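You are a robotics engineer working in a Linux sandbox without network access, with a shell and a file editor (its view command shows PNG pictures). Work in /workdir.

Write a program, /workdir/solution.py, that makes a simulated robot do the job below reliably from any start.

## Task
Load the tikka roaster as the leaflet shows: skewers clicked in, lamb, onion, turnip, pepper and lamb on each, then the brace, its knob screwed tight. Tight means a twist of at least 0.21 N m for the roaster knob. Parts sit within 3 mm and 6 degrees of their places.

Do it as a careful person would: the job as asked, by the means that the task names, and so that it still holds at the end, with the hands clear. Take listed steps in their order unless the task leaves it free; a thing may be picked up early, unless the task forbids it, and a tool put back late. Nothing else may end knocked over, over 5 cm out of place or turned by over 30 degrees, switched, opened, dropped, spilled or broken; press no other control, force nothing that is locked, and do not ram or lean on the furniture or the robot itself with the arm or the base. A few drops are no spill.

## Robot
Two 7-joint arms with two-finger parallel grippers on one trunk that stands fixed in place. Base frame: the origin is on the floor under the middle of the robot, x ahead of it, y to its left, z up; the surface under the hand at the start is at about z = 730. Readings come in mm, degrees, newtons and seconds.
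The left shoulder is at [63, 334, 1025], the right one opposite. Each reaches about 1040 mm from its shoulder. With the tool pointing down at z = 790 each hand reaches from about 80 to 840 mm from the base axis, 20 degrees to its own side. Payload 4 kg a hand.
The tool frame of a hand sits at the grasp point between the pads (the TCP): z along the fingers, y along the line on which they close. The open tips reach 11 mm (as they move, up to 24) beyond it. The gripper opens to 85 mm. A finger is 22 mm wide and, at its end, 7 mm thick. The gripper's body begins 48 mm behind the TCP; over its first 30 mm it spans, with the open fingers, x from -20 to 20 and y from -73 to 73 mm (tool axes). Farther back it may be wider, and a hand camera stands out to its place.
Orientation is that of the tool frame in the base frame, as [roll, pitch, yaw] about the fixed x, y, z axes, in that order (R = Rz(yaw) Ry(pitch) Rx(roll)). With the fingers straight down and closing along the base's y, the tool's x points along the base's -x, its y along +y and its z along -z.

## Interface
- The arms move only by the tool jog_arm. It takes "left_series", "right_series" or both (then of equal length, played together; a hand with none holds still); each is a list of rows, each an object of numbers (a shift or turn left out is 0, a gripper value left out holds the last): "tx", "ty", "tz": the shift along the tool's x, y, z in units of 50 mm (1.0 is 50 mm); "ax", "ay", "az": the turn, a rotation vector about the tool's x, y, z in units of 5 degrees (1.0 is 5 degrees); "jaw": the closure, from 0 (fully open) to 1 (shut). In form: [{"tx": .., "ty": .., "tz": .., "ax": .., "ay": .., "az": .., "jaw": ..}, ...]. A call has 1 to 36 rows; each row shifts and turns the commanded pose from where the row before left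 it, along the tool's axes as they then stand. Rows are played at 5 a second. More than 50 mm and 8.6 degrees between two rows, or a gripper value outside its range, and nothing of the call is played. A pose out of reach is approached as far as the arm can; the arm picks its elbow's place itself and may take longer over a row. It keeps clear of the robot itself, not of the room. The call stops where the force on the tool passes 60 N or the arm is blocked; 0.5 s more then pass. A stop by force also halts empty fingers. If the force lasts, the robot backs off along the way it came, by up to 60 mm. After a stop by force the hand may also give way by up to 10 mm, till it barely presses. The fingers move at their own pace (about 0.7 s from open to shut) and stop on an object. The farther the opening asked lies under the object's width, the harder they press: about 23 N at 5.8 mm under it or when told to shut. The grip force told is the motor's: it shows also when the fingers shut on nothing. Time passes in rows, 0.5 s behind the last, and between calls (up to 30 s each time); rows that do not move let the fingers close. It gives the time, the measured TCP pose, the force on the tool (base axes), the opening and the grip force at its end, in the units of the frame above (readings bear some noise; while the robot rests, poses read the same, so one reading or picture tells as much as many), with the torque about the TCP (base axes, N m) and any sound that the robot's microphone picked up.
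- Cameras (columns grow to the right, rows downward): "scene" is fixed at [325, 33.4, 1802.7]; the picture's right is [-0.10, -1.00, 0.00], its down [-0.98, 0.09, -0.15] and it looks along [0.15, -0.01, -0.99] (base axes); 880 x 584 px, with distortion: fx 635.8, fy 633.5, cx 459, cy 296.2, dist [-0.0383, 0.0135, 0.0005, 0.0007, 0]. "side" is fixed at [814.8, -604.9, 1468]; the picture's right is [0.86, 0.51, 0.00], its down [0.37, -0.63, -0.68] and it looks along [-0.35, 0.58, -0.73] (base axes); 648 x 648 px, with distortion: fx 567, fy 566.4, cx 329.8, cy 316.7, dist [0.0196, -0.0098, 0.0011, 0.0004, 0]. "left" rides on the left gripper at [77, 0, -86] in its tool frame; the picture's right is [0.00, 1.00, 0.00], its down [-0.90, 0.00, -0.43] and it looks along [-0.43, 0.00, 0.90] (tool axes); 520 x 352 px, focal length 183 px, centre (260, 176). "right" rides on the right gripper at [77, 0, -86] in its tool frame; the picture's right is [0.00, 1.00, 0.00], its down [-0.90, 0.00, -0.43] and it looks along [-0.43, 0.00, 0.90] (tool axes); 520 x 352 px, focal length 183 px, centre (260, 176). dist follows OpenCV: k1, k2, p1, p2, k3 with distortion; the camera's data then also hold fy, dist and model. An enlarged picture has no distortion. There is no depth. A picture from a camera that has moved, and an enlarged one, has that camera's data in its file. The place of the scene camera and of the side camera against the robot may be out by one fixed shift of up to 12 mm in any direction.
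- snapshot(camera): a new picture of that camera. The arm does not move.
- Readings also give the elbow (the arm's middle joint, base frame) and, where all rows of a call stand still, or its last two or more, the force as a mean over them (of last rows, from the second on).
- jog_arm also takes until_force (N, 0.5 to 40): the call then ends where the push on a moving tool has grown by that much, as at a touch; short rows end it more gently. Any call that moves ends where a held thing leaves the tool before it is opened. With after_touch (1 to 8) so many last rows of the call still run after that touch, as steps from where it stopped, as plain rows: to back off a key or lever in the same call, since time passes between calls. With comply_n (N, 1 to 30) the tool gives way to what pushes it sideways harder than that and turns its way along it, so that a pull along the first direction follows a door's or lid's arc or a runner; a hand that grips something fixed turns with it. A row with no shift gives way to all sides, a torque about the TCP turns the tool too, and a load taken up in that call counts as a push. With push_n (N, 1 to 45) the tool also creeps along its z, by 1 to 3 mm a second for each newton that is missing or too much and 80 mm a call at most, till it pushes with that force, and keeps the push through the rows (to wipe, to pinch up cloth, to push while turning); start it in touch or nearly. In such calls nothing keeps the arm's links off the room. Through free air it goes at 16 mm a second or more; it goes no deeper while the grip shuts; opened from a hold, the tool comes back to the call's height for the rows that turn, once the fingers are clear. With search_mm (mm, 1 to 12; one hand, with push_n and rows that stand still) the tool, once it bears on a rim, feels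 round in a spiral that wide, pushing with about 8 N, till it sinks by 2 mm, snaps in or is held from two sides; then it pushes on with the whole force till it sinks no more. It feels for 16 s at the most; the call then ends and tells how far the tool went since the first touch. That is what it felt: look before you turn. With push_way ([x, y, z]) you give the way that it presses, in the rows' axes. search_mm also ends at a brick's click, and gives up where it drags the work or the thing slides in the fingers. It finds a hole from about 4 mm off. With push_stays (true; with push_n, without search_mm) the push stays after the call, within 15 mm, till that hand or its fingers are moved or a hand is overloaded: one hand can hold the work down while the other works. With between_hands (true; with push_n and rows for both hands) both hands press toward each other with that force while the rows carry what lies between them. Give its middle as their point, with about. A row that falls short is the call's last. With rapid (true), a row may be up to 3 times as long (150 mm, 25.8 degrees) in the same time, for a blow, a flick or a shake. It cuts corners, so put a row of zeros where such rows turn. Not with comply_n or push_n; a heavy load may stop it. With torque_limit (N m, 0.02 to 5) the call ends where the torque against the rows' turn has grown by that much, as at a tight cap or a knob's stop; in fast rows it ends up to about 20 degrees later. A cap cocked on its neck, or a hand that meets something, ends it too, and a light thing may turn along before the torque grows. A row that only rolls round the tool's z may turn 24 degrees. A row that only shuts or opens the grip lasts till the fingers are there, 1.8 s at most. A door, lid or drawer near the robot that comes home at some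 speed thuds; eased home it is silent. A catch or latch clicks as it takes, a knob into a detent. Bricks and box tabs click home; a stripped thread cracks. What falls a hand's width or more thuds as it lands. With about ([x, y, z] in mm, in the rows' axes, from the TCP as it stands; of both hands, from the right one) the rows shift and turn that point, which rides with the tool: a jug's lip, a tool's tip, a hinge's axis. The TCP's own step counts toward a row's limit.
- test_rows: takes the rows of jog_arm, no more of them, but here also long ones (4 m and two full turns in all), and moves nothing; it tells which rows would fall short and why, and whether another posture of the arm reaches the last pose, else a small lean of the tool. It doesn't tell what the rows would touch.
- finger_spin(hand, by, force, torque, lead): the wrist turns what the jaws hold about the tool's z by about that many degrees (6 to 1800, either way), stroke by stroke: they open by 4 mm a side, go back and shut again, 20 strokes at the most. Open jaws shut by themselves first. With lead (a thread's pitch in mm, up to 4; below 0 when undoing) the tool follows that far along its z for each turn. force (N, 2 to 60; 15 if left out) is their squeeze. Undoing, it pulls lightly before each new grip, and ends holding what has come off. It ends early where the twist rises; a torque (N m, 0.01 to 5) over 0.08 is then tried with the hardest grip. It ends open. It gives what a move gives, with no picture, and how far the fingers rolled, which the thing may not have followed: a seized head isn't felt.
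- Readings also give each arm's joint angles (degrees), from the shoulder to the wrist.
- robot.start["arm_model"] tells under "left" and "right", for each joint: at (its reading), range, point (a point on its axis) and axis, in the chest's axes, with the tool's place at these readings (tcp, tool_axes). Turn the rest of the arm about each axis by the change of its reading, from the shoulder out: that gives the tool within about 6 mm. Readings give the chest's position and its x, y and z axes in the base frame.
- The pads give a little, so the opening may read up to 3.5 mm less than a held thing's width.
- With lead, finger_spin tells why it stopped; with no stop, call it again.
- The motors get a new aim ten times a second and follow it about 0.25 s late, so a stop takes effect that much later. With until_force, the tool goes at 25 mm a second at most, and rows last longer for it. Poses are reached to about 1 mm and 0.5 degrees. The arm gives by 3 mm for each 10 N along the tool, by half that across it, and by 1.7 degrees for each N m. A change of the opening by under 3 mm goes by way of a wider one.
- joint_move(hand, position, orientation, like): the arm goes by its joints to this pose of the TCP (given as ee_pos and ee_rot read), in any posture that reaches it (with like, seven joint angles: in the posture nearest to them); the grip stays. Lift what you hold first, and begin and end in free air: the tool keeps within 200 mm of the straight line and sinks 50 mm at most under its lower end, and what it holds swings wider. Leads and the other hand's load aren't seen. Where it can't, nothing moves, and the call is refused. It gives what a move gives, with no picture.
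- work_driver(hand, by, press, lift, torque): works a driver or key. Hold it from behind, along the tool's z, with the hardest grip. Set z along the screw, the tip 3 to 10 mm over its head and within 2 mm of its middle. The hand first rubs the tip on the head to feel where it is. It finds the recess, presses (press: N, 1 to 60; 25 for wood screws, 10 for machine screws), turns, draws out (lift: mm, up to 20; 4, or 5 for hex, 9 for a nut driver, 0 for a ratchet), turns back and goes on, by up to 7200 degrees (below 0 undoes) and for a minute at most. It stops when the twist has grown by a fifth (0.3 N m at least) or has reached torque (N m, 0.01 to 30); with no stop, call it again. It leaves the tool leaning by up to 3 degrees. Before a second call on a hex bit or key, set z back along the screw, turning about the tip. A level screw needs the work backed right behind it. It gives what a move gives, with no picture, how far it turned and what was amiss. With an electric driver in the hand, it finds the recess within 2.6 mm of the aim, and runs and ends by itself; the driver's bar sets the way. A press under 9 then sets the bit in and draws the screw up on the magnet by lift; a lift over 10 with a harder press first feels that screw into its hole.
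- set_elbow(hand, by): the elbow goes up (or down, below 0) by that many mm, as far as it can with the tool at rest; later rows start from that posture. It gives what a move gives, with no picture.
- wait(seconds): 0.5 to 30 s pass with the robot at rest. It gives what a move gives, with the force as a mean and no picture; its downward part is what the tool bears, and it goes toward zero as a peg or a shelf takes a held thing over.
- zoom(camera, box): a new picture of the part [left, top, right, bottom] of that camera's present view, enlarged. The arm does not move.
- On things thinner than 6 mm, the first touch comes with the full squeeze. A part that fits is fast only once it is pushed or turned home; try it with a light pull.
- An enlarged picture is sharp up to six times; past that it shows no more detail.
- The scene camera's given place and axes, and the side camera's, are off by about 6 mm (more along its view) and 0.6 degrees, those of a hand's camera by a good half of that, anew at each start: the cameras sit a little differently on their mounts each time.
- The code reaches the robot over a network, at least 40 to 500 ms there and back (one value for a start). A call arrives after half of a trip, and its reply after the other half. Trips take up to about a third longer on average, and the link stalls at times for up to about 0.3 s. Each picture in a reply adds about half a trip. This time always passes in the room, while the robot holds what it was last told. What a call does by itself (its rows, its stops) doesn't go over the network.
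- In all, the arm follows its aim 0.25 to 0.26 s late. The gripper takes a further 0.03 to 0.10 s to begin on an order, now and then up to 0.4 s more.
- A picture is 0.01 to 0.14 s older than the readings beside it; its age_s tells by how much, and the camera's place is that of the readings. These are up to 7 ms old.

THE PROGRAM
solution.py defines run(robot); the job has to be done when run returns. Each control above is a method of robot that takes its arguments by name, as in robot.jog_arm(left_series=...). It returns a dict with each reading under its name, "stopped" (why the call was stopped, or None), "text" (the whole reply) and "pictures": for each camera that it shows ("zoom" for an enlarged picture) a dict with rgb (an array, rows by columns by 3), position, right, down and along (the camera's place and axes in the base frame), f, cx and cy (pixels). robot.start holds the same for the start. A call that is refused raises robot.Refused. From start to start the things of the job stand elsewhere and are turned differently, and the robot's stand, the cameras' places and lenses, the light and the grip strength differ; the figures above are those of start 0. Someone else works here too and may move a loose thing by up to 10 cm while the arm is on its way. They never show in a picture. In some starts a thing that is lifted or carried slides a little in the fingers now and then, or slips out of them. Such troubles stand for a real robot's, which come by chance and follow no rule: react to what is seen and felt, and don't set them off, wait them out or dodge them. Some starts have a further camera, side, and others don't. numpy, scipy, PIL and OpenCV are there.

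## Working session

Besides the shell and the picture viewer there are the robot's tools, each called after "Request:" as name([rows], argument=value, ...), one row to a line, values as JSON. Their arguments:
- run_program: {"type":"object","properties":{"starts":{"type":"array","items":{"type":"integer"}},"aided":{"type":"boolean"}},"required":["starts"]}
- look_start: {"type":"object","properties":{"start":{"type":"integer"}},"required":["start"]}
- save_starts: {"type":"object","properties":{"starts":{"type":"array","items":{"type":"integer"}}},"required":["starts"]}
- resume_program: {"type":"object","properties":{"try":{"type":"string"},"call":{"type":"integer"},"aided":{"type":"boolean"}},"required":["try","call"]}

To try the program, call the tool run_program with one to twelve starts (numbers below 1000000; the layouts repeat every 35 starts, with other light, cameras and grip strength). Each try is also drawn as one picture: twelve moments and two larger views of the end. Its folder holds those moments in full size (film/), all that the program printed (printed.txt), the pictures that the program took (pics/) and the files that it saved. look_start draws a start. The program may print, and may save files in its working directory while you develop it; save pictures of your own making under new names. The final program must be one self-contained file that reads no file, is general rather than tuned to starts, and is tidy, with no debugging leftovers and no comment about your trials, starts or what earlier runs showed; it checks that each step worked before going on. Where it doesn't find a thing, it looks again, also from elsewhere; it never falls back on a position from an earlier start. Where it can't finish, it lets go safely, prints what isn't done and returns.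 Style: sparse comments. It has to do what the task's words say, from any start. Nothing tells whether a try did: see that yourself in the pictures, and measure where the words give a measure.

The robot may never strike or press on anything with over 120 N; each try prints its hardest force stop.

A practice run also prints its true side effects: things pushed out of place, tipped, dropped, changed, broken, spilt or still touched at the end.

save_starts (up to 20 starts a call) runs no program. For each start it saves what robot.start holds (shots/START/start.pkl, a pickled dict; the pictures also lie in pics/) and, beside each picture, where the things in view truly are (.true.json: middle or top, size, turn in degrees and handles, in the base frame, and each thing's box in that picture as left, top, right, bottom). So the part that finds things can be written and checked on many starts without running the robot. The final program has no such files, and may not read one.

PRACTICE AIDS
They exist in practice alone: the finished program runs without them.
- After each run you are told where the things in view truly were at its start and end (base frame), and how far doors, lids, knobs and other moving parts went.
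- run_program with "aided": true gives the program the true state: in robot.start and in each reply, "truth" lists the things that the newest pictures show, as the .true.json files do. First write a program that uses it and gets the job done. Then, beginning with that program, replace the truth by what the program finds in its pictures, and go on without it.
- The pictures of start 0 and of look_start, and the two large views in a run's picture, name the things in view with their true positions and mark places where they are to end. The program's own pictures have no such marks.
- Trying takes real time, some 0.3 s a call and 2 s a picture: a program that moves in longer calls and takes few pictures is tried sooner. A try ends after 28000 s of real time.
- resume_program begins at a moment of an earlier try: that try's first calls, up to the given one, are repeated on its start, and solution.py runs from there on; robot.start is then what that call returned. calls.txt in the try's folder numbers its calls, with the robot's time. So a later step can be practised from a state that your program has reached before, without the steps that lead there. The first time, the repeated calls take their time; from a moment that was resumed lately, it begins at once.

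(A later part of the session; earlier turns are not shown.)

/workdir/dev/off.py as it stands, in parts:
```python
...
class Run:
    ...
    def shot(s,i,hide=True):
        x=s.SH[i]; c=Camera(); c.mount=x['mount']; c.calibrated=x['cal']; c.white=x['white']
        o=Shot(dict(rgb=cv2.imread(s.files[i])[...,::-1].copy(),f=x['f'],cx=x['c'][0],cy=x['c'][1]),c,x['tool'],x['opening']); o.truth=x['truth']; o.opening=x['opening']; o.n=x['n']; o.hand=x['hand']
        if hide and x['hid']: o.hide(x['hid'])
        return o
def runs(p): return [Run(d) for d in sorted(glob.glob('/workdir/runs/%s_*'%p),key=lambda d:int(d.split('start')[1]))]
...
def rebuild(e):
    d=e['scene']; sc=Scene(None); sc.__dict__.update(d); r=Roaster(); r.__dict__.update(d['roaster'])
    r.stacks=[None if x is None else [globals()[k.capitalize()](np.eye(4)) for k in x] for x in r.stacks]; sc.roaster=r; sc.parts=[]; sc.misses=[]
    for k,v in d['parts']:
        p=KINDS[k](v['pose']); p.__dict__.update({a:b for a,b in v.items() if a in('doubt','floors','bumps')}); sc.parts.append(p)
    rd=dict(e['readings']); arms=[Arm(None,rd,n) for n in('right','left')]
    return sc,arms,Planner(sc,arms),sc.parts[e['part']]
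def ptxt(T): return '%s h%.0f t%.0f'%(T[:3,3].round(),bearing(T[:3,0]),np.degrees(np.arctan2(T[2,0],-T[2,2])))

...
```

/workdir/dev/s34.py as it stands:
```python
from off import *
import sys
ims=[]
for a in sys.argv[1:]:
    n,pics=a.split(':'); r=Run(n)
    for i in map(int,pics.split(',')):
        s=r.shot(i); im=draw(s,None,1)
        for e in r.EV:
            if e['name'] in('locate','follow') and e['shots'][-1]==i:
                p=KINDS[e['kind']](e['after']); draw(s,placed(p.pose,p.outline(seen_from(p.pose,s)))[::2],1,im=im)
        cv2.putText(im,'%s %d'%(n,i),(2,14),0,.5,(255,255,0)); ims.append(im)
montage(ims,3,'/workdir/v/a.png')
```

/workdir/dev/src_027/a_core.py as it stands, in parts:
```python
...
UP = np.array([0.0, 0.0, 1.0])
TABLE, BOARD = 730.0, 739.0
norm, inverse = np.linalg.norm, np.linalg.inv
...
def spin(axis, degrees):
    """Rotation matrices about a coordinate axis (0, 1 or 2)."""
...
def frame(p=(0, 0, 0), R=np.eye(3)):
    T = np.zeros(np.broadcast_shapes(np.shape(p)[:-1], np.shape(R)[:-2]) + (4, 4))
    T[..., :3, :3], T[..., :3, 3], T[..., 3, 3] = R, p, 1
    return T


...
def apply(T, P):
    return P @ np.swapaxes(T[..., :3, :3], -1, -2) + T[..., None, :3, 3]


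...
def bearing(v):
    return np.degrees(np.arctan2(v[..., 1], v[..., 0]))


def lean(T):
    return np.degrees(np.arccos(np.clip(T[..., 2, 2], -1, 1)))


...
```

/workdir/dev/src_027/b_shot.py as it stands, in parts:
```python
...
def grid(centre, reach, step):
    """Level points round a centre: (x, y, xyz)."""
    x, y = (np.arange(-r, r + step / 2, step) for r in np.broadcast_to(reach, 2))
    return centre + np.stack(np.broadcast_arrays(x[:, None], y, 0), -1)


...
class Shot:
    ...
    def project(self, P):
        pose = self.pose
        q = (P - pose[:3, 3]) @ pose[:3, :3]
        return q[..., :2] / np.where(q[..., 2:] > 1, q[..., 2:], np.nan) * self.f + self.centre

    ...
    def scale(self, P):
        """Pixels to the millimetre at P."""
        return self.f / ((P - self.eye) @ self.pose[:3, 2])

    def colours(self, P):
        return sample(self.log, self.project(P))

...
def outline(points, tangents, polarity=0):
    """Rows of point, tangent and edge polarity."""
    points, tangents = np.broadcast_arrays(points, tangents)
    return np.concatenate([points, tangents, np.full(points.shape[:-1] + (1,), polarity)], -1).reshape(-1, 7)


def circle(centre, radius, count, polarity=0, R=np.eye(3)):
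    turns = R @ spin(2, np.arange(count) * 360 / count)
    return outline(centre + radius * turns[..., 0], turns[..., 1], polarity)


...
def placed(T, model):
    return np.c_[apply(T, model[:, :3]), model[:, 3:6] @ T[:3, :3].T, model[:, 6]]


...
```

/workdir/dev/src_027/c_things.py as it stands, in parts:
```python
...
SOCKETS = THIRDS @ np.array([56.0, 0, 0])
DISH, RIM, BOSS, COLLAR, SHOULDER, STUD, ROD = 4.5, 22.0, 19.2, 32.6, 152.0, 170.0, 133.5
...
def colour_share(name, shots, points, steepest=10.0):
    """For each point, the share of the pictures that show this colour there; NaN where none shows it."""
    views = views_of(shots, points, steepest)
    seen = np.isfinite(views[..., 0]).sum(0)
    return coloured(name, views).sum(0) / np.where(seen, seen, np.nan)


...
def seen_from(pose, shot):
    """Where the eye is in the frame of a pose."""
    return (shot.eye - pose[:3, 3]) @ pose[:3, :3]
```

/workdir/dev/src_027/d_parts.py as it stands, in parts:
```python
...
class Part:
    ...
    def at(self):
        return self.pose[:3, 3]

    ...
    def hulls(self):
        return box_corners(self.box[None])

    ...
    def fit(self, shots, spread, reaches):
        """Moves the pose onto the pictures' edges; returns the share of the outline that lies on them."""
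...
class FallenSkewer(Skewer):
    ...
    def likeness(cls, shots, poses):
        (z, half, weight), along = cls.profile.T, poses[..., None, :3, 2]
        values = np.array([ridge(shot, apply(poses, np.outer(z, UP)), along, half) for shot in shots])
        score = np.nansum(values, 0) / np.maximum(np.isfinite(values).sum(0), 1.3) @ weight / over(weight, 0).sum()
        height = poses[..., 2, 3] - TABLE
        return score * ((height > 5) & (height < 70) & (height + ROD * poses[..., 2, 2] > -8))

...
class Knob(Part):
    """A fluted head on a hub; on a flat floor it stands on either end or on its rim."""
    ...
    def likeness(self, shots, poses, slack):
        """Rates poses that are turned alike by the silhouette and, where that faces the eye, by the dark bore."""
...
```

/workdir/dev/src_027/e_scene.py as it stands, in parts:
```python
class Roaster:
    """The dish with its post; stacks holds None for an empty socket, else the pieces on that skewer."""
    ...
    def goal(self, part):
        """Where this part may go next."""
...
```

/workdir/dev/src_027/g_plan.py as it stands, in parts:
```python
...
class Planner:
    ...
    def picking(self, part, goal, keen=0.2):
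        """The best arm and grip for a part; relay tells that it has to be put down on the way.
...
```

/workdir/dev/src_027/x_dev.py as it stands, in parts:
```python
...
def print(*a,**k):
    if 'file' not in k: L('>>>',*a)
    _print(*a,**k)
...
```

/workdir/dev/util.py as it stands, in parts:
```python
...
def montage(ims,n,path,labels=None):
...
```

```bash
cd /workdir/dev; export OMP_NUM_THREADS=1 OPENBLAS_NUM_THREADS=1; cat > k6.py <<'E'
from off import *
import sys
for p in sys.argv[1:]:
  for r in runs(p):
    for e in r.EV:
        if e['name']=='locate' and e['kind']=='Knob' and len(e['shots']):
            s=r.shot(e['shots'][-1]); k=Knob(e['after'])
            if k.at[0]<250 or norm((k.at-e['roaster'][:3,3])[:2])<100: continue
            c=np.nanmedian(s.colours(grid(k.at,7,1)).reshape(-1,3),0); b=np.nanmean(colour_share("black",[s],grid(k.at,7,1)))
            if b<0.97: print(p,r.name,e['shots'][-1],k.at.round(),e.get('ok'),c.round(2),round(b,2))
E
timeout 500 python k6.py 027 026 021 2>&1 | head -70
```

```text
027 39 174 [ 464. -363.  746.] None [-0.7  -0.8  -0.94] 0.71
027 39 210 [ 468. -366.  740.] None [-1.51 -1.69 -1.88] 0.2
027 39 213 [ 472. -355.  749.] None [-1.09 -1.2  -1.33] 0.8
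027 39 225 [ 476. -350.  748.] None [-0.55 -0.54 -0.53] 0.33
027 39 241 [ 697. -334.  746.] None [-1.02 -1.25 -1.35] 0.32
027 39 244 [ 471. -364.  747.] None [-0.85 -0.95 -1.1 ] 0.87
027 39 256 [ 475. -361.  746.] None [-0.88 -0.99 -1.17] 0.85
027 39 259 [ 612. -333.  746.] None [-1.16 -1.37 -1.48] 0.38
027 39 268 [ 471. -361.  746.] None [-1.03 -1.16 -1.33] 0.69
027 39 280 [ 476. -347.  747.] None [-0.98 -0.98 -1.04] 0.84
027 39 283 [ 612. -331.  746.] None [-1.25 -1.42 -1.47] 0.68
027 41 226 [736. 231. 739.] None [-1.64 -1.53 -1.38] 0.94
027 41 236 [340. 101. 740.] None [-1.39 -1.11 -0.85] 0.1
027 41 240 [341. 102. 740.] None [-1.37 -1.18 -0.99] 0.51
027 41 249 [342. 101. 742.] None [-1.43 -1.32 -1.2 ] 0.96
027 41 255 [342. 101. 743.] None [-1.41 -1.11 -0.82] 0.1
027 41 259 [340. 102. 740.] None [-1.5 -1.3 -1.1] 0.48
027 41 268 [343. 101. 742.] None [-1.45 -1.37 -1.26] 0.93
027 41 274 [343. 101. 748.] None [-1.46 -1.2  -0.93] 0.27
027 41 290 [340. 102. 740.] None [-1.45 -1.26 -1.06] 0.47
027 41 305 [341. 100. 743.] None [-1.35 -1.08 -0.81] 0.12
027 41 309 [341. 102. 740.] None [-1.46 -1.27 -1.08] 0.52
027 41 318 [342. 102. 742.] None [-1.41 -1.29 -1.16] 0.88
027 41 324 [342. 101. 744.] None [-1.4  -1.23 -1.03] 0.52
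027 41 328 [340. 102. 739.] None [-1.51 -1.32 -1.12] 0.5
027 41 337 [342. 101. 742.] None [-1.48 -1.38 -1.26] 0.84
027 41 344 [343. 101. 743.] None [-1.47 -1.38 -1.27] 0.75
027 41 353 [340. 101. 740.] None [-1.39 -1.26 -1.11] 0.93
027 41 365 [341. 101. 742.] None [-1.47 -1.38 -1.29] 0.96
027 41 372 [342. 101. 742.] None [-1.39 -1.29 -1.17] 0.78
027 41 393 [342. 101. 742.] None [-1.45 -1.34 -1.22] 0.87
027 42 184 [726. 209. 740.] None [-1.56 -1.47 -1.32] 0.94
027 42 189 [ 476. -369.  740.] None [-0.62 -0.73 -0.88] 0.87
027 42 198 [606. 196. 741.] None [-1.56 -1.49 -1.35] 0.8
027 42 201 [602. 192. 747.] None [-1.7  -1.65 -1.57] 0.84
027 45 191 [ 477. -302.  746.] None [-0.81 -0.83 -0.87] 0.73
027 45 203 [ 470. -305.  745.] None [-0.93 -1.04 -1.17] 0.8
027 45 218 [ 479. -308.  749.] None [-0.54 -0.62 -0.79] 0.29
027 45 221 [ 616. -276.  740.] None [-1.   -1.07 -1.08] 0.94
027 45 230 [ 476. -310.  748.] None [-0.59 -0.69 -0.87] 0.91
027 45 246 [ 470. -310.  749.] None [-0.76 -0.88 -1.02] 0.68
027 45 274 [ 477. -297.  744.] None [-0.8  -0.8  -0.78] 0.64
027 45 286 [ 472. -313.  745.] None [-0.61 -0.71 -0.84] 0.81
027 45 298 [ 474. -316.  747.] None [-0.69 -0.79 -0.98] 0.88
027 45 310 [ 477. -312.  746.] None [-0.61 -0.72 -0.89] 0.57
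027 45 346 [ 475. -316.  749.] None [-0.58 -0.68 -0.88] 0.56
027 45 358 [ 467. -308.  748.] None [-0.71 -0.81 -0.93] 0.76
027 45 361 [ 511. -355.  740.] None [-0.6  -0.65 -0.75] 0.73
027 45 370 [ 473. -305.  749.] None [-0.96 -1.02 -1.15] 0.62
027 45 373 [ 617. -276.  740.] None [-1.   -1.07 -1.07] 0.79
027 45 386 [ 472. -311.  749.] None [-0.62 -0.72 -0.87] 0.8
027 45 398 [ 476. -301.  744.] None [-0.77 -0.8  -0.8 ] 0.68
027 45 414 [ 477. -312.  746.] None [-0.64 -0.75 -0.94] 0.5
027 45 426 [ 473. -308.  748.] None [-0.82 -0.92 -1.09] 0.59
027 50 231 [418. -67. 740.] None [-1.6  -1.54 -1.44] 0.97
027 54 182 [ 464. -362.  746.] None [-0.65 -0.74 -0.88] 0.68
027 54 185 [ 615. -338.  745.] None [-0.79 -1.04 -1.2 ] 0.24
027 54 194 [ 461. -357.  746.] None [-0.76 -0.83 -0.93] 0.67
027 54 197 [ 795. -384.  746.] None [-0.85 -1.17 -1.25] 0.4
027 54 210 [ 472. -360.  746.] None [-0.79 -0.9  -1.06] 0.5
027 54 222 [ 469. -361.  745.] None [-0.58 -0.67 -0.81] 0.72
027 54 246 [ 462. -357.  746.] None [-0.79 -0.87 -0.97] 0.76
027 54 249 [ 796. -384.  746.] None [-0.92 -1.23 -1.31] 0.44
027 54 249 [ 539. -360.  747.] None [-0.64 -0.72 -0.86] 0.96
027 54 258 [ 471. -361.  746.] None [-0.67 -0.77 -0.96] 0.6
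027 54 258 [ 536. -360.  747.] None [-0.57 -0.66 -0.81] 0.69
027 54 274 [ 471. -361.  746.] None [-0.47 -0.56 -0.71] 0.12
027 54 286 [ 464. -362.  746.] None [-0.64 -0.73 -0.88] 0.58
027 54 302 [ 475. -361.  746.] None [-0.56 -0.67 -0.84] 0.49
027 54 305 [ 796. -384.  745.] None [-0.88 -1.19 -1.26] 0.43
```

```bash
cd /workdir; grep -n "def hues" -A6 src/b_shot.py; for s in 45 54 60 39; do echo == $s; grep -A400 "FORCED DROP knob" runs/027_start$s/log.txt | grep -E "DROP|found|CHOOSE|picking|>>>|grasp" | cut -c1-150 | head -12; done
```

```text
42:def hues(log):
43-    """Red, yellow, green and light of log colours."""
44-    red, yellow = log[..., 0] - log[..., 1], log[..., 1] - log[..., 2]
45-    return red, yellow, yellow - 1.2 * red, log.mean(-1)
46-
47-
48-class Shot:
== 45
1173.1  694 FORCED DROP knob [561.8 135.9 942. ]
1174.4  695 >>> Trying again: the knob left the fingers.
1187.4  705   grasp knob w 50.3 F 0.0 force [-0.9  0.1 -0.2]
1187.4  705 >>> Trying again: the fingers missed the knob.
1219.9  733 CHOOSE Knob [ 476.6 -301.7  745.5] doubt 0.40 lean 90 left 1
1219.9  733   picking knob cost 2.51 r [ 477.6 -295.9  756.5] h80 t-38 open 49 held [ 2.1  0.  12.2] skew 0  0.4s
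1241.1  741 >>> Trying again: the knob isn't where it was seen.
1263.3  762 CHOOSE Knob [513.  152.3 753.2] doubt 0.56 lean 121 left 1
1263.3  762   picking knob cost inf 1.2s
1263.3  762 >>> Trying again: there is no safe grip on the knob.
1356.9  823   found Knob[509 154 751]0.6 pic 240 20s
1356.9  823 CHOOSE Knob [509.4 153.8 750.9] doubt 0.62 lean 86 left 1
== 54
1080.9  643 FORCED DROP knob [532.5 113.3 959.7]
1082.2  644 >>> Trying again: the knob left the fingers.
1108.1  663   found Knob[501  86 744]0.5 pic 173 21s
1108.1  663 CHOOSE Knob [501.2  85.9 743.8] doubt 0.47 lean 6 left 1
1108.1  663   picking knob cost 12.49 l [494.2  94.5 761.8] h-67 t50 open 40 held [-6.9  0.  19.9] skew 0  4.1s
1133.6  671   picking knob cost inf 1.7s
1133.6  671 >>> Trying again: there is no safe grip on the knob.
1133.6  671 CHOOSE Knob [508.9  82.7 753.1] doubt 0.78 lean 128 left 1
1133.6  671   picking knob cost inf 0.9s
1133.6  671 >>> Trying again: there is no safe grip on the knob.
1236.9  735   found pic 204 27s
1296.2  779 CHOOSE Knob [552.1 153.8 753. ] doubt 0.58 lean 109 left 1
== 60
1172.3  649 FORCED DROP knob [507.6  20.5 960.4]
1174.2  650 >>> Trying again: the knob left the fingers.
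1209.8  672   found Knob[528  57 748]0.4 pic 173 24s
1209.8  672 CHOOSE Knob [527.9  57.3 747.8] doubt 0.42 lean 34 left 1
1209.8  672   picking knob cost inf 4.5s
1209.8  672 >>> Trying again: there is no safe grip on the knob.
1209.8  672 CHOOSE Knob [527.9  57.3 747.8] doubt 0.67 lean 34 left 1
1209.8  672   picking knob cost inf 4.7s
1209.8  672 >>> Trying again: there is no safe grip on the knob.
1244.6  694 CHOOSE Knob [589.1  -0.4 753.2] doubt 0.59 lean 110 left 1
1244.6  694   picking knob cost inf 0.3s
1244.6  694 >>> Trying again: there is no safe grip on the knob.
== 39
1154.4  646 FORCED DROP knob [409.7 167.1 958.6]
1155.8  647 >>> Trying again: the knob left the fingers.
1172.5  659   grasp knob w 50.5 F 0.0 force [ 0.9  1.  -1. ]
1172.5  659 >>> Trying again: the fingers missed the knob.
1209.6  687 CHOOSE Knob [485.5 195.  749.1] doubt 0.18 lean 0 left 1
1209.6  687   picking knob cost 0.93 l [485.3 195.2 765.4] h-45 t12 open 49 held [-3.1  0.  16. ] skew -0  5.1s
1229.3  693   picking knob cost 0.62 l [483.6 195.8 756.4] h-45 t12 open 49 held [-3.1  0.  16.1] skew -0  4.8s
1235.9  696   picking knob cost 0.71 l [483.7 195.6 756.4] h-45 t12 open 49 held [-3.1  0.  16. ] skew 0  5.2s
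1247.5  701   grasp knob w 34.6 F 25.9 force [-0.1 -1.  -0.2]
1267.1  715 >>> The knob didn't go in; looking again.
1303.5  739   grasp knob w 50.3 F 0.0 force [-0.4  0.5  0. ]
1303.5  739 >>> Trying again: the fingers missed the knob.
```

```bash
cd /workdir/dev; export OMP_NUM_THREADS=1 OPENBLAS_NUM_THREADS=1; python s34.py 027_54:174,175,179 027_60:173,174,175 027_39:177,180,181; grep -A400 "FORCED DROP knob" ../runs/027_start39/log.txt | grep -E "locate|follow" | head -12 | cut -c1-140
```

```text
1209.6  687   locate knob True [ 464.  -363.1  745.6] d [-6.  -9.1  1.6] lean 90 [0.59, 0.41]  pic 174
1209.6  687   locate knob True [485.5 195.  749.1] d [-8.5 -1.   5.1] lean 0 [0.82, 0.18]  pic 180
1209.6  687   locate knob False [569.2 164.3 752.4] d [ 2.2 10.8  4.4] lean 141 [0.21, 0.79]  pic 180
1209.6  687   locate knob False [597.5  14.9 752.6] d [6.5 8.4 4.6] lean 143 [0.3, 0.7]  pic 176
1209.6  687   locate knob True [491.6 122.9 750.3] d [-10.4  10.3   2.3] lean 92 [0.57, 0.43]  pic 180
1229.3  693   locate knob True [483.8 195.6 740. ] d [-1.6  0.6 -9.1] lean 0 [0.59, 0.41]  pic 186
1235.9  696   locate knob True [483.9 195.5 740.1] d [ 0.1 -0.1  0.1] lean 0 [0.6, 0.4]  pic 187
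1254.3  705   follow knob 1  d [0. 0. 0.] turn [0. 0. 0.] [0.46]  pic 188
1258.3  709   follow knob 1  d [0. 0. 0.] turn [0. 0. 0.] [0.52]  pic 190
1348.4  773   locate knob False [ 467.6 -365.9  739.9] d [ 3.6 -2.8 -5.7] lean 180 [0.32, 0.68]  pic 210
1372.8  793   locate knob False [ 471.6 -354.9  749.1] d [ 1.6 -2.9  5.1] lean 129 [0.38, 0.62]  pic 213
1389.6  801   locate knob False [ 476.3 -349.9  748.3] d [6.3 2.1 4.3] lean 108 [0.39, 0.61]  pic 225
```

View /workdir/v/a.png

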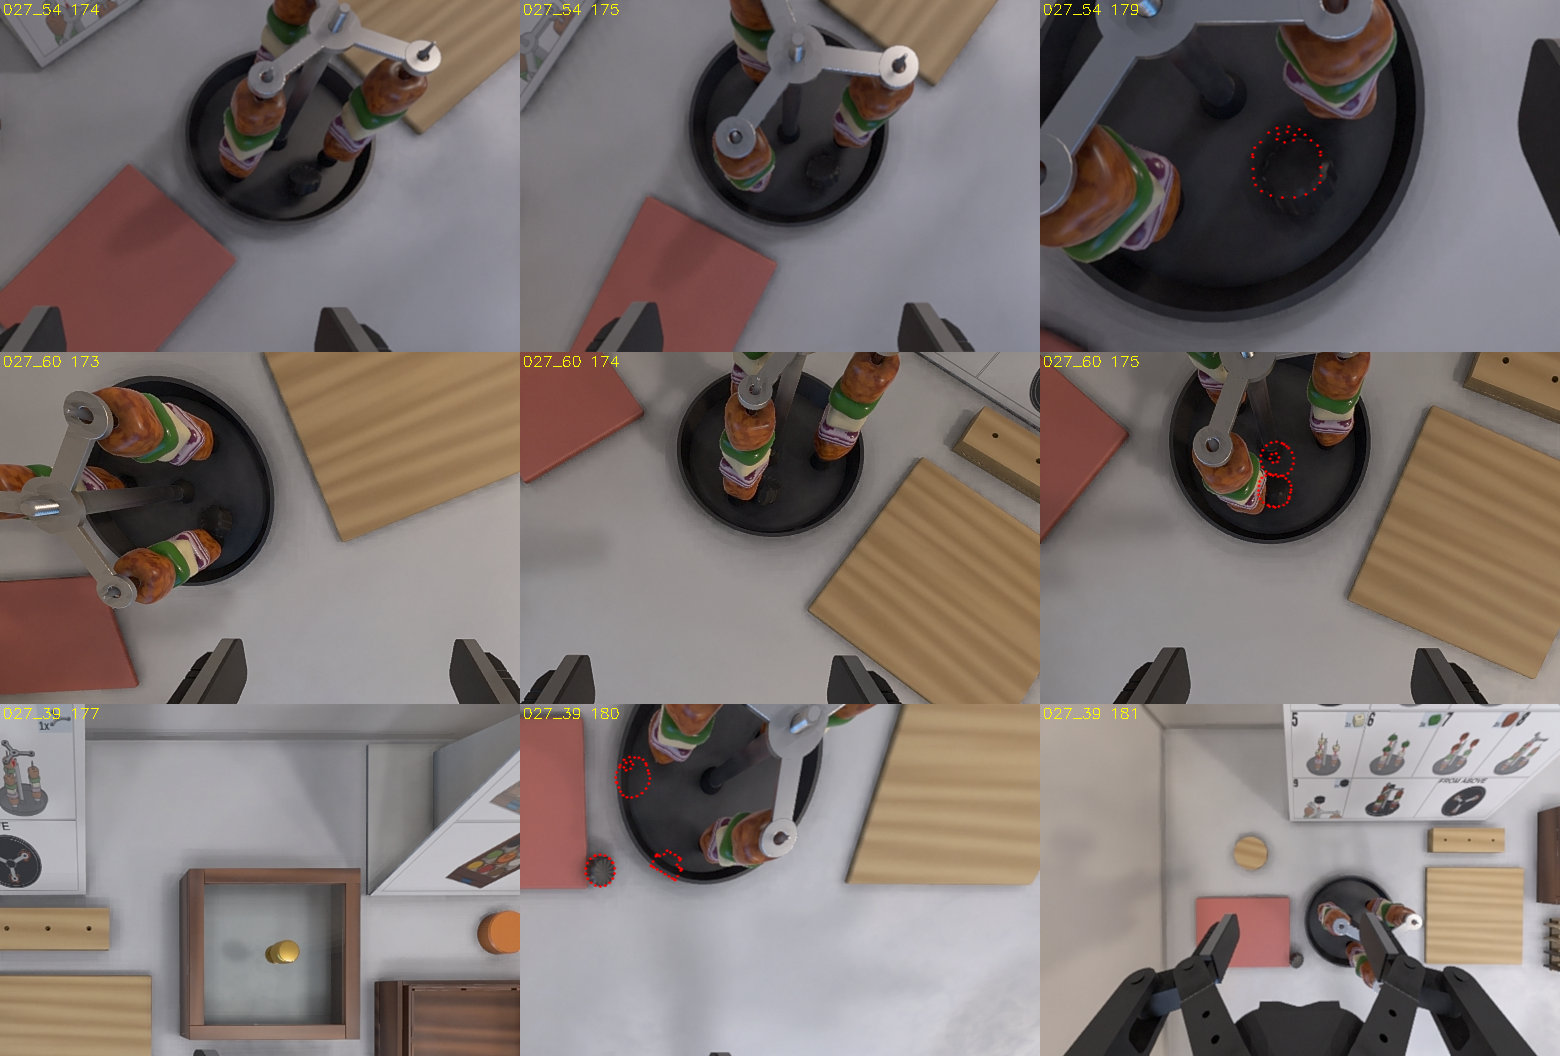

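```bash
cd /workdir; grep -h "grasp knob" runs/02[1-7]_*/log.txt | awk '{print $6}' | sort -n | uniq -c | tr '\n' ' '; echo; grep -h "grasp brace" runs/02[1-7]_*/log.txt | awk '{print int($6*2)/2}' | sort -n | uniq -c | tr '\n' ' '; echo; sed -n 1,41p src/b_shot.py; grep -n '"black"' src/[a-h]_*.py | cut -c1-140
```

```text
      4 0.0       1 0.2       1 7.2       1 7.4       3 7.5       7 7.6       9 7.7       2 7.8       1 8.0       2 30.5       1 30.6       2 30.7       3 30.8       4 30.9       2 31.0       5 31.1       5 31.2       3 31.3       7 31.4       7 31.5       7 31.6       8 31.7       8 31.8       8 31.9       6 32.0       4 32.1       2 32.2       2 32.3       1 32.4       1 34.4       1 34.5       1 34.6       1 49.5       2 50.3       1 50.4       3 50.5 
      1 0       7 11      72 11.5      46 12       1 12.5 


MOUNT = frame([76.8, 0, -86.5], spin(2, 90) @ spin(0, -25.5))
FOCAL, PICTURE = 183.2, np.array([520, 352])


def fingertip(opening):
    """How far the fingertips reach beyond the TCP."""
    return np.interp(opening, [0, 18, 35, 56, 70, 85], [23.5, 23.5, 23, 19.5, 16, 11])


def hand_boxes(opening):
    """The hand as boxes in the tool frame: (box, low or high corner, xyz)."""
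    y, tip = opening / 2, fingertip(opening)
    finger = [[(-11, y, tip - 14), (11, y + 8, tip)], [(-11, y, tip - 38), (11, y + 14, tip - 14)],
              [(-14, y - 6, tip - 52), (14, y + 30, tip - 38)], [(-20, y - 14, tip - 68), (20, y + 38, tip - 52)],
              [(-20, 0, -95), (20, 73, min(-48, tip - 68))]]
    body = [[(-38, -45, -400), (38, 45, -85)], [(-56, -20, -120), (-20, 20, -78)], [(62, -16, -122), (100, 16, -78)],
            [(20, -10, -135), (70, 10, -104)], [(0, -50, -166), (78, 50, -136)]]
    return np.sort(np.concatenate([finger, np.array(finger) * [1, -1, 1], body]), axis=1)


def box_corners(boxes):
    return np.where(CORNERS > 0, boxes[:, 1:], boxes[:, :1])


def grid(centre, reach, step):
    """Level points round a centre: (x, y, xyz)."""
    x, y = (np.arange(-r, r + step / 2, step) for r in np.broadcast_to(reach, 2))
    return centre + np.stack(np.broadcast_arrays(x[:, None], y, 0), -1)


def sample(image, uv):
    at = np.nan_to_num(uv, nan=-9).reshape(-1, 2).astype(np.float32) - 0.5
    n = len(at)
    at = np.resize(at, (n // 1024 + 1, 1024, 2))
    values = cv2.remap(image, at, None, cv2.INTER_LINEAR, borderValue=(np.nan,) * 4)
    return values.reshape((-1,) + image.shape[2:])[:n].reshape(uv.shape[:-1] + image.shape[2:])


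src/c_things.py:20:            "black": lambda: (light < -0.65) & (np.abs(red) < 0.2) & (np.abs(yellow) < 0.2),
src/d_parts.py:299:        dark = np.minimum(contrast, 1) * spread_over(colour_share("black", shots, points, 1.3), disc(7))
src/d_parts.py:304:            edges = np.where(coloured("black", views_of([shot], dish, 1)[0]), flat_edges(shot, dish), np.nan)
src/d_parts.py:352:        return np.nanmean(colour_share("black", [shot], grid(self.at, 7, 1))) > 0.7
src/e_scene.py:110:        black = colour_share("black", shots, points)
```

```bash
cd /workdir; for f in $(grep -l "grasp knob w 34" runs/02[1-7]_*/log.txt); do echo $f; grep -B3 -A22 "grasp knob w 34" $f | grep -E "locate|grasp|>>>|enter|confirm|tighten|follow" | cut -c1-150; done; grep -h "grasp skewer" runs/02[1-7]_*/log.txt | awk '{print int($6)}' | sort -n | uniq -c | tr '\n' ' '; echo; awk '/FORCED DROP knob/{f=1} f' runs/027_start50/log.txt | grep -E "locate|grasp|>>>|enter|confirm|tighten|follow|picking|put" | cut -c1-150 | head -40
```

```text
runs/022_start7/log.txt
 429.2  250   locate knob True [732.7 293.9 740. ] d [ 0.2 -0.6 -0.1] lean 0 [0.6, 0.4]  pic 77
 439.8  255   grasp knob w 34.5 F 27.9 force [-0.1 -0.1  0.6]
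 448.7  259   follow knob  d [0. 0. 0.] turn [0. 0. 0.] [0.38]  pic 78
 451.4  262   follow knob  d [0. 0. 0.] turn [0. 0. 0.] [0.26]  pic 80
 457.0  265   enter knob False l [570.6  80.4 919.6] h1 t12 want 0 got 5.7 side [-0.  -0.4] [ 2.  -0.7] F [0.2 1.7 0.8] sq 27
 457.0  265 >>> The knob didn't go in; looking again.
 472.2  276   enter knob False l [570.7  80.3 919.6] h1 t12 want 0 got 5.3 side [0.5 0.2] [0.8 0.9] F [ 0.2 -0.2  0. ] sq 28
 472.2  276 >>> The knob didn't go in; looking again.
 478.0  281   follow knob  d [0. 0. 0.] turn [0. 0. 0.] [0.38]  pic 84
 480.8  284   follow knob  d [0. 0. 0.] turn [0. 0. 0.] [0.29]  pic 86
 488.9  289   enter knob False l [570.6  80.5 919.6] h1 t12 want 0 got 5.2 side [-0.3  0.3] [1.4 0.1] F [0.6 0.4 0.2] sq 28
 488.9  289 >>> The knob didn't go in; looking again.
runs/026_start10/log.txt
 442.3  237   locate knob True [437.4 207.9 740.3] d [ 0.   0.1 -0. ] lean 0 [0.6, 0.4]  pic 69
 453.3  242   grasp knob w 34.4 F 25.6 force [-0.6 -0.1  0.4]
 464.6  247 >>> Trying again: the knob left the fingers.
 467.7  250   confirm knob True [0.64] pic 70
 476.8  256   grasp knob w 7.7 F 25.9 force [ 0.6 -0.6 -0.2]
 476.8  256   tighten False 0.0
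 476.8  256 >>> Trying again: the fingers missed the knob.
 478.1  257 >>> Trying again: the left hand didn't get where it was sent.
 480.8  260   confirm knob True [0.67] pic 72
runs/027_start39/log.txt
1247.5  701   grasp knob w 34.6 F 25.9 force [-0.1 -1.  -0.2]
1254.3  705   follow knob 1  d [0. 0. 0.] turn [0. 0. 0.] [0.46]  pic 188
1258.3  709   follow knob 1  d [0. 0. 0.] turn [0. 0. 0.] [0.52]  pic 190
1267.1  715   enter knob False l [565.8  84.3 927. ] h-57 t12 want 0 got 6.9 side [ 0.4 -0.8] [0.1 1.2] F [-0.4  0.6 -0.4] sq 26
1267.1  715 >>> The knob didn't go in; looking again.
1283.1  725   enter knob True l [566.   84.4 927. ] h-57 t12 want 0 got -6.5 side [ 0.1 -0.3] [ 0.1 -1.9] F [ 0.8 -2.3  6.6] sq 25
1289.5  730   confirm knob True [0.76] pic 194
1303.5  739   grasp knob w 50.3 F 0.0 force [-0.4  0.5  0. ]
1303.5  739   tighten False 0.0
1303.5  739 >>> Trying again: the fingers missed the knob.
      6 0     231 4      46 5 
1194.6  725 >>> Trying again: the knob left the fingers.
1203.7  734   confirm knob False [0.71, 0.72] pic 199
1220.2  746   locate knob True [702.4 250.8 740.2] d [ 0.4  1.5 -3.8] lean 0 [0.67, 0.33]  pic 203
1220.2  746   picking knob cost 0.66 l [702.2 250.6 756.4] h45 t12 open 49 held [-3.1  0.  15.9] skew -0  3.9s
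1226.0  751   locate knob True [702.6 250.9 740.1] d [ 0.2  0.1 -0.2] lean 0 [0.64, 0.36]  pic 206
1226.0  751   picking knob cost 0.59 l [702.4 250.7 756.4] h45 t12 open 49 held [-3.1 -0.  16. ] skew 0  4.3s
1231.9  754   locate knob True [702.6 250.9 740.2] d [-0.   0.1  0.2] lean 0 [0.62, 0.38]  pic 207
1231.9  754   picking knob cost 0.63 l [702.4 250.8 756.4] h45 t12 open 49 held [-3.1  0.  15.8] skew -0  4.7s
1241.5  758   grasp knob w 31.6 F 23.8 force [-0.4  0.1 -0.7]
1249.3  762   follow knob 1  d [0. 0. 0.] turn [0. 0. 0.] [0.32]  pic 208
1252.6  766   follow knob 1  d [0. 0. 0.] turn [0. 0. 0.] [0.32]  pic 210
1260.5  772   enter knob False l [568.8  79.4 921.5] h15 t12 want 0 got 5.7 side [-0.2  0.1] [ 0.4 -0.8] F [-0.7  0.6  0.7] sq 24
1260.5  772 >>> The knob didn't go in; looking again.
1274.2  782   enter knob False l [568.9  79.9 921.5] h-0 t12 want 0 got 5.8 side [ 0.2 -0.8] [0.9 0.1] F [-1.   0.8  0.6] sq 24
1274.2  782 >>> The knob didn't go in; looking again.
1289.2  792   follow knob 2  d [0. 0. 0.] turn [0. 0. 0.] [0.2]  pic 215
1297.1  798   enter knob False l [568.8  80.1 921.5] h-0 t12 want 0 got 5.4 side [-0.4 -0.1] [-0.2 -0.6] F [-0.1  0.3 -0.1] sq 24
1297.1  798 >>> The knob didn't go in; looking again.
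1314.8  808   follow knob 2  d [0. 0. 0.] turn [0. 0. 0.] [0.19]  pic 219
1325.0  816   enter knob False l [570.1  79.9 921.5] h-0 t12 want 0 got 5.7 side [ 0.  -0.7] [0.3 0.4] F [-0.3  0.5  1.1] sq 24
1325.0  816 >>> The knob didn't go in; looking again.
1342.3  826   follow knob 2  d [0. 0. 0.] turn [0. 0. 0.] [0.2]  pic 223
1350.2  832   enter knob False l [567.3  79.9 921.5] h-0 t12 want 0 got 5.5 side [-0.2 -0.2] [-0. -0.] F [-0.5 -0.2  0.5] sq 24
1350.2  832 >>> The knob didn't go in; looking again.
1352.9  834 >>> Trying again: the knob couldn't be fitted from this grip.
1365.4  840   follow knob 2  d [0. 0. 0.] turn [0. 0. 0.] [0.17]  pic 227
1387.0  852   picking knob cost 0.58 l [415.2 -75.6 756.5] h-105 t12 open 49 held [-3.1  0.  16. ] skew -0  3.1s
1392.9  858   locate knob True [418.1 -66.6 740. ] d [ 3.   9.2 -0.1] lean 0 [0.81, 0.19]  pic 230
1392.9  858   picking knob cost 0.55 l [418.1 -66.4 756.4] h-105 t12 open 49 held [-3.1 -0.  16.1] skew 0  2.5s
1398.1  861   locate knob True [417.9 -66.5 739.9] d [-0.2  0.1 -0.1] lean 0 [0.79, 0.21]  pic 231
1398.1  861   picking knob cost 0.60 l [418.  -66.2 756.4] h-105 t12 open 49 held [-3.1  0.  16.2] skew 0  1.1s
1406.9  865   grasp knob w 31.0 F 23.4 force [0.3 0.  0.1]
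1415.0  869   follow knob 1  d [0. 0. 0.] turn [0. 0. 0.] [0.23]  pic 232
1418.3  873   follow knob 1  d [0. 0. 0.] turn [0. 0. 0.] [0.23]  pic 234
1427.3  879   enter knob True l [569.5  80.4 920.6] h-61 t12 want 0 got -1.3 side [-0.8  0.6] [0.1 0.3] F [ 0.9  2.4 -0.6] sq 24
1432.5  884   confirm knob True [0.55] pic 236
1475.9  918   grasp knob w 30.9 F 23.4 force [-1.1  0.8  1.2]
1666.5  924   tighten True 5.5
1673.1  926 >>> The roaster is loaded and its knob is tight.
```

```bash
cd /workdir/dev; export OMP_NUM_THREADS=1 OPENBLAS_NUM_THREADS=1; cat > s37.py <<'E'
from off import *
import sys
ims=[]
for a in sys.argv[2:]:
    n,pics=a.split(':'); r=Run(n)
    for i in map(int,pics.split(',')):
        s=r.shot(i)
        ev=[e for e in r.EV if e['name'] in('locate','follow') and i in e['shots'] and e['kind']=='Knob']
        e=ev[-1]; p=Knob(e['after']); u=s.project(p.at); h=int(30*s.scale(p.at)); k=130/h
        im=np.uint8(255*np.clip(s.rgb/255.*1.6,0,1)**0.6); im=cv2.warpAffine(im,np.float32([[k,0,130-u[0]*k],[0,k,130-u[1]*k]]),(260,260),flags=cv2.INTER_CUBIC)
        for v in s.project(placed(p.pose,p.outline(seen_from(p.pose,s)))[::2,:3]):
            if np.isfinite(v).all(): cv2.circle(im,tuple(np.int32(((v-u)*k+130)*16)),14,(255,0,0),-1,cv2.LINE_AA,4)
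        cv2.putText(im,'%s %d'%(n,i),(2,14),0,.5,(255,255,0)); ims.append(im)
montage(ims,int(sys.argv[1]),'/workdir/v/a.png')
E
python s37.py 6 022_7:74,76,77 026_10:66,68,69 027_39:184,186,187 027_50:204,206,207 022_7:78 027_39:188 027_50:208,215,232,231
```

```text
(no output)
```

View /workdir/v/a.png

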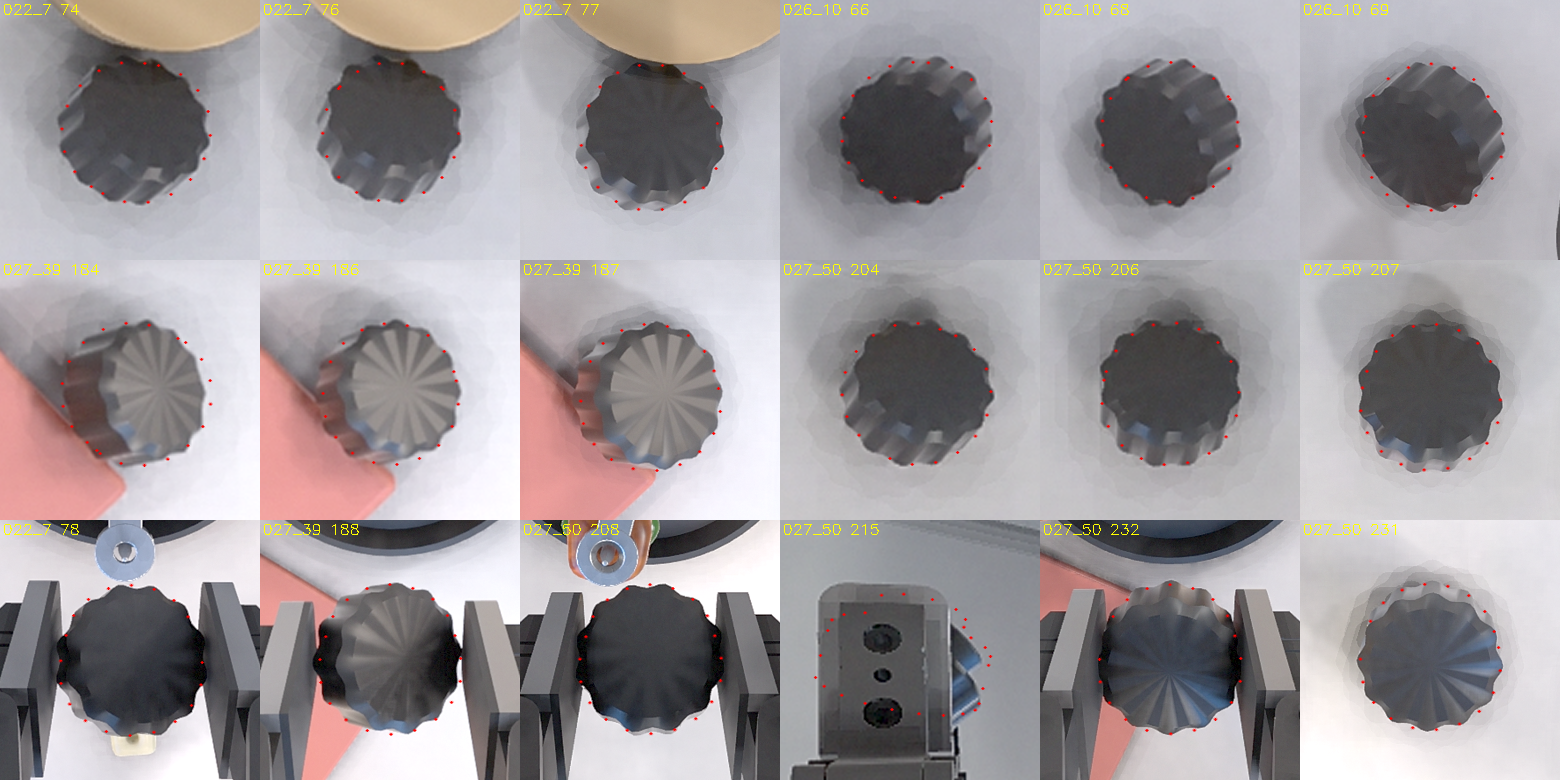

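```bash
cd /workdir/dev; export OMP_NUM_THREADS=1 OPENBLAS_NUM_THREADS=1; cat > k7.py <<'E'
from off import *
import sys
class S:
    def __init__(s,e): s.roaster=Roaster(); s.roaster.pose=e['roaster']
    def missed(s,p): return True
for n,last in (('022_7',77),('026_10',69),('027_39',187),('027_50',207),('027_41',236),('027_41',255),('027_50',231),('027_41',226),('027_42',184)):
    r=Run(n); e=[e for e in r.EV if e['name']=='locate' and e['kind']=='Knob' and e['shots'][-1]==last][-1]
    sh=[r.shot(i) for i in e['shots']]; k=Knob(e['after']); res={}
    for tilt in (0,12,20,26,32,38,44,50,58,70,90,130,145,180):
        best=(0,None)
        for h in range(0,360,15) if 0<tilt<180 else [0]:
            R=spin(2,h)@spin(1,tilt)
            poses=frame(grid(np.r_[k.at[:2],TABLE],5,0.7).reshape(-1,3)-(k.hulls@R[2]).min()*UP,R)
            sc=k.likeness(sh,poses,0.5)
            if sc.max()>best[0]: best=(sc.max(),h,poses[sc.argmax()])
        res[tilt]=best
    b=max(res,key=lambda t:res[t][0]); k.pose=res[b][2]; q=k.fit(sh,[2,2,1,8,8,.01],[2,1.5])
    print(n,last,len(sh),' '.join('%d:%.2f'%(t,v[0]) for t,v in res.items()),'| fit lean %.0f z %.1f q %.2f'%(lean(k.pose),k.at[2],q))
E
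python k7.py
```

```text
022_7 77 3 0:0.80 12:0.84 20:0.83 26:0.81 32:0.82 38:0.87 44:0.84 50:0.80 58:0.76 70:0.74 90:0.63 130:0.69 145:0.72 180:0.54 | fit lean 41 z 743.5 q 0.76
026_10 69 3 0:0.80 12:0.84 20:0.85 26:0.85 32:0.85 38:0.92 44:0.90 50:0.80 58:0.79 70:0.71 90:0.62 130:0.73 145:0.74 180:0.61 | fit lean 38 z 743.3 q 0.89
027_39 187 3 0:0.74 12:0.82 20:0.81 26:0.82 32:0.85 38:0.83 44:0.80 50:0.77 58:0.77 70:0.73 90:0.68 130:0.76 145:0.68 180:0.59 | fit lean 37 z 743.1 q 0.84
027_50 207 3 0:0.81 12:0.82 20:0.83 26:0.84 32:0.86 38:0.89 44:0.87 50:0.81 58:0.77 70:0.70 90:0.69 130:0.70 145:0.73 180:0.53 | fit lean 37 z 743.3 q 0.77
027_41 236 2 0:0.77 12:0.89 20:0.84 26:0.83 32:0.88 38:0.89 44:0.82 50:0.79 58:0.77 70:0.73 90:0.65 130:0.79 145:0.85 180:0.48 | fit lean 9 z 741.7 q 0.73
027_41 255 2 0:0.73 12:0.81 20:0.81 26:0.83 32:0.85 38:0.87 44:0.85 50:0.82 58:0.78 70:0.75 90:0.71 130:0.82 145:0.86 180:0.47 | fit lean 38 z 743.5 q 0.83
027_50 231 3 0:0.85 12:0.82 20:0.78 26:0.76 32:0.76 38:0.77 44:0.78 50:0.76 58:0.77 70:0.77 90:0.69 130:0.77 145:0.71 180:0.55 | fit lean 1 z 739.8 q 0.74
027_41 226 3 0:0.79 12:0.79 20:0.75 26:0.75 32:0.74 38:0.75 44:0.74 50:0.76 58:0.73 70:0.70 90:0.63 130:0.63 145:0.63 180:0.55 | fit lean 9 z 741.0 q 0.68
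027_42 184 3 0:0.83 12:0.81 20:0.77 26:0.75 32:0.74 38:0.76 44:0.77 50:0.77 58:0.79 70:0.73 90:0.61 130:0.69 145:0.66 180:0.49 | fit lean 2 z 739.7 q 0.78
```

```bash
cd /workdir; sed -n '/^def edge_score/,/^def ridge/p' src/b_shot.py; cat dev/h1.py; cat dev/ed.py
```

```text
def edge_score(shots, model, poses, slack=1.0, contrast=0.15):
    """How well an outline, set at each of the poses, lies on edges of the pictures."""
    total = count = 0
    model = model[np.isfinite(model[:, 0])]
    for shot in shots:
        P, tangents = apply(poses, model[:, :3]), model[:, 3:6] @ np.swapaxes(poses[..., :3, :3], -1, -2)
        uv, normal = shot.across(P, tangents)
        strength = shot.step(uv, normal, model[:, 6], np.maximum(slack * shot.scale(P), 0.8)[..., None])
        total = total + np.nansum(np.tanh(strength / contrast), -1)
        count = count + np.isfinite(strength).sum(-1)
    return total / np.maximum(count, 0.5 * len(model))


def find_edges(shot, model, reach):
    """For each outline point the strongest edge within reach (mm) across it; NaN where there is none."""
    uv, normal = shot.across(model[:, :3], model[:, 3:6])
    scale = shot.scale(model[:, :3])[:, None]
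    offsets = np.linspace(-1, 1, 25) * np.maximum(reach * scale, 1.5)
    strength = shot.step(uv[:, None] + offsets[..., None] * normal[:, None], normal[:, None], model[:, 6:])
    seen = np.isfinite(strength).all(1)
    strength, i = np.nan_to_num(strength), np.arange(len(uv))
    peak = strength.argmax(1)
    j = np.clip(peak, 1, 23)
    before, top, after = strength[i, j - 1], strength[i, j], strength[i, j + 1]
    offset = offsets[i, j] + (offsets[:, 1] - offsets[:, 0]) * (before - after) / (2 * (before - 2 * top + after) - 1e-6)
    offset[~seen | (peak != j) | (top < 0.03)] = np.nan
    return uv + offset[:, None] * normal, normal / scale, seen


def fit_outline(shots, model, x, spread, reaches):
    """Moves the parameters x of model(x, shot) onto the pictures' edges; spread is how far each may be off.
    Returns them with the share of the visible outline that lies on an edge."""
    start = x = np.array(x, float)
    spread = np.array(spread, float)
    for reach in reaches:
        edges = [find_edges(shot, model(x, shot), reach) for shot in shots]

        def misses(x):
            found = []
            for shot, (uv, normal, _) in zip(shots, edges):
                points = model(x, shot)[:, :3]
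                found.append(((shot.project(points) - uv) * normal).sum(1))
            return np.concatenate(found)

        miss = misses(x)
        slopes = np.stack([(misses(x + step) - miss) / 1e-3 for step in np.diag(spread) * 1e-3], 1)
        usable = np.isfinite(slopes).all(1)
        miss, slopes, change = miss[usable], slopes[usable], np.zeros(len(x))
        for width in reach * np.array([1, 0.7, 0.5, 0.35, 0.25, 0.25]):
            weights = 1 / (1 + ((miss + slopes @ change) / width) ** 2) ** 2 / (0.3 + width) ** 2
            change = -np.linalg.solve(slopes.T * weights @ slopes + np.eye(len(x)),
                                      slopes.T * weights @ miss + (x - start) / spread)
        x = x + change * spread
    seen = sum(e[2].sum() for e in edges)
    return x, np.sum(np.abs(misses(x)) < reaches[-1] / 2) / max(seen, 0.25 * len(usable))


def ridge(shot, points, along, half):
from off import *
for nm in sys.argv[1:]:
    r=Run(nm); e=[e for e in r.EV if e['name']=='hard'][0]; sc,arms,pl,part=rebuild(e); part.__dict__.pop('floors',None) if 'Fallen' in type(part).__name__ else None
    t=time.time(); p=pl.picking(part,sc.roaster.goal(part)); print(nm,type(part).__name__,p.cost,p.cost<99 and (p.arm.name,ptxt(p.path[2]),p.held[:3,3],p.relay),time.time()-t)
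def sub(f,a,b):
    f='/workdir/src/'+[x for x in __import__('os').listdir('/workdir/src') if x.startswith(f+'_')][0]
    s=open(f).read(); assert s.count(a)==1,(f,s.count(a),a); open(f,'w').write(s.replace(a,b))
def cut(f,a,b,new):
    """replace from the start of a up to (not including) b"""
    f='/workdir/src/'+[x for x in __import__('os').listdir('/workdir/src') if x.startswith(f+'_')][0]
    s=open(f).read(); assert s.count(a)==1,(f,s.count(a),a); i=s.index(a); j=len(s) if b is None else s.index(b,i+1); open(f,'w').write(s[:i]+new+s[j:])
```

```bash
cd /workdir/dev; export OMP_NUM_THREADS=1 OPENBLAS_NUM_THREADS=1; cat > k8.py <<'E'
from off import *
import sys
r=Run('027_54'); e=[e for e in r.EV if e['name']=='hard' and e['scene']['parts'][e['part']][0]=='Knob'][0]
sc,arms,pl,part=rebuild(e); R0=sc.roaster.pose; print(ptxt(R0))
rs=np.random.RandomState(1); res=[]
t0=time.time()
for i in range(int(sys.argv[1])):
    while True:
        rad=np.sqrt(rs.uniform(26**2,75**2)); a=rs.uniform(0,360); at=spin(2,a)@[rad,0,0]
        if norm(SOCKETS-at,axis=1).min()>27: break
    tilt=rs.choice([0,38,38,90,180]); R=spin(2,rs.uniform(0,360))@spin(1,tilt)
    p=apply(R0,at[None])[0]; p[2]=TABLE+DISH-(Knob.hulls@R[2]).min()
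    part.pose=frame(p,R); part.floors=[TABLE+DISH]; t=time.time()
    plan=pl.picking(part,sc.roaster.goal(part)); res.append(plan.cost)
    print('r%.0f off%.0f az%.0f tilt%d'%(rad,abs((a+60)%120-60),bearing(p-R0[:3,3]),tilt),'cost %.1f'%plan.cost,(plan.arm.name[0],ptxt(plan.path[2]),plan.held[:3,3].round()) if plan.cost<99 else '','%.1fs'%(time.time()-t))
res=np.array(res); print((res<10).mean(),(res<16).mean())
E
python k8.py 30
```

```text
[553.  71. 730.] h-31 t180
r26 off11 az78 tilt0 cost inf  2.2s
r51 off46 az163 tilt38 cost 13.5 ('l', '[496.  94. 770.] h-138 t11', array([-4.,  0., 24.])) 0.9s
r54 off37 az52 tilt38 cost inf  1.2s
r54 off35 az124 tilt0 cost 25.8 ('l', '[515. 117. 759.] h-5 t52', array([-7.,  0., 15.])) 1.3s
r65 off49 az-102 tilt38 cost 8.3 ('r', '[551.  -5. 770.] h77 t41', array([-5., -0., 27.])) 1.0s
r71 off31 az-0 tilt90 cost 20.0 ('l', '[627.  77. 759.] h61 t-50', array([ 3.,  0., 11.])) 0.6s
r71 off35 az4 tilt90 cost 24.5 ('l', '[624.  78. 759.] h-118 t55', array([-6., -0.,  6.])) 0.6s
r52 off49 az40 tilt0 cost inf  1.9s
r64 off60 az-91 tilt90 cost 3.4 ('r', '[552.   2. 761.] h-90 t-38', array([ 2.,  0., 12.])) 0.5s
r75 off29 az-122 tilt38 cost 4.1 ('r', '[517.  -8. 768.] h146 t46', array([-5., -0., 25.])) 1.3s
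r34 off41 az130 tilt38 cost inf  1.5s
r72 off43 az12 tilt90 cost inf  0.5s
r64 off44 az45 tilt38 cost 17.5 ('l', '[602. 130. 770.] h159 t4', array([-2.,  0., 26.])) 1.2s
r60 off36 az173 tilt90 cost inf  0.3s
r44 off37 az52 tilt38 cost inf  1.2s
r60 off35 az-66 tilt0 cost 15.5 ('r', '[575.  12. 761.] h71 t40', array([-6.,  0., 16.])) 1.1s
r50 off34 az175 tilt0 cost inf  1.1s
r45 off37 az-69 tilt180 cost inf  0.8s
r54 off32 az177 tilt38 cost 19.7 ('l', '[486.  78. 772.] h91 t-17', array([ 3.,  0., 27.])) 0.9s
r67 off38 az-113 tilt38 cost 12.5 ('r', '[537.   2. 770.] h76 t36', array([-7.,  0., 25.])) 1.5s
r65 off49 az138 tilt180 cost 13.1 ('l', '[498. 120. 761.] h138 t-35', array([ 3.,  0., 18.])) 0.9s
r45 off59 az-92 tilt0 cost 14.5 ('r', '[552.  19. 759.] h92 t52', array([-7., -0., 15.])) 1.3s
r37 off24 az-55 tilt180 cost inf  0.8s
r43 off57 az152 tilt0 cost 24.5 ('l', '[510.  96. 759.] h-42 t52', array([-7.,  0., 15.])) 1.4s
r57 off58 az31 tilt180 cost 16.7 ('l', '[609. 111. 760.] h-126 t45', array([-2.,  0., 20.])) 1.1s
r29 off31 az58 tilt38 cost inf  1.2s
r45 off36 az53 tilt90 cost inf  0.3s
r53 off31 az-120 tilt180 cost 28.6 ('r', '[531.  11. 758.] h109 t55', array([-2., -0., 21.])) 0.9s
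r50 off55 az24 tilt0 cost inf  1.5s
r35 off39 az50 tilt38 cost inf  1.0s
0.1 0.26666666666666666
```

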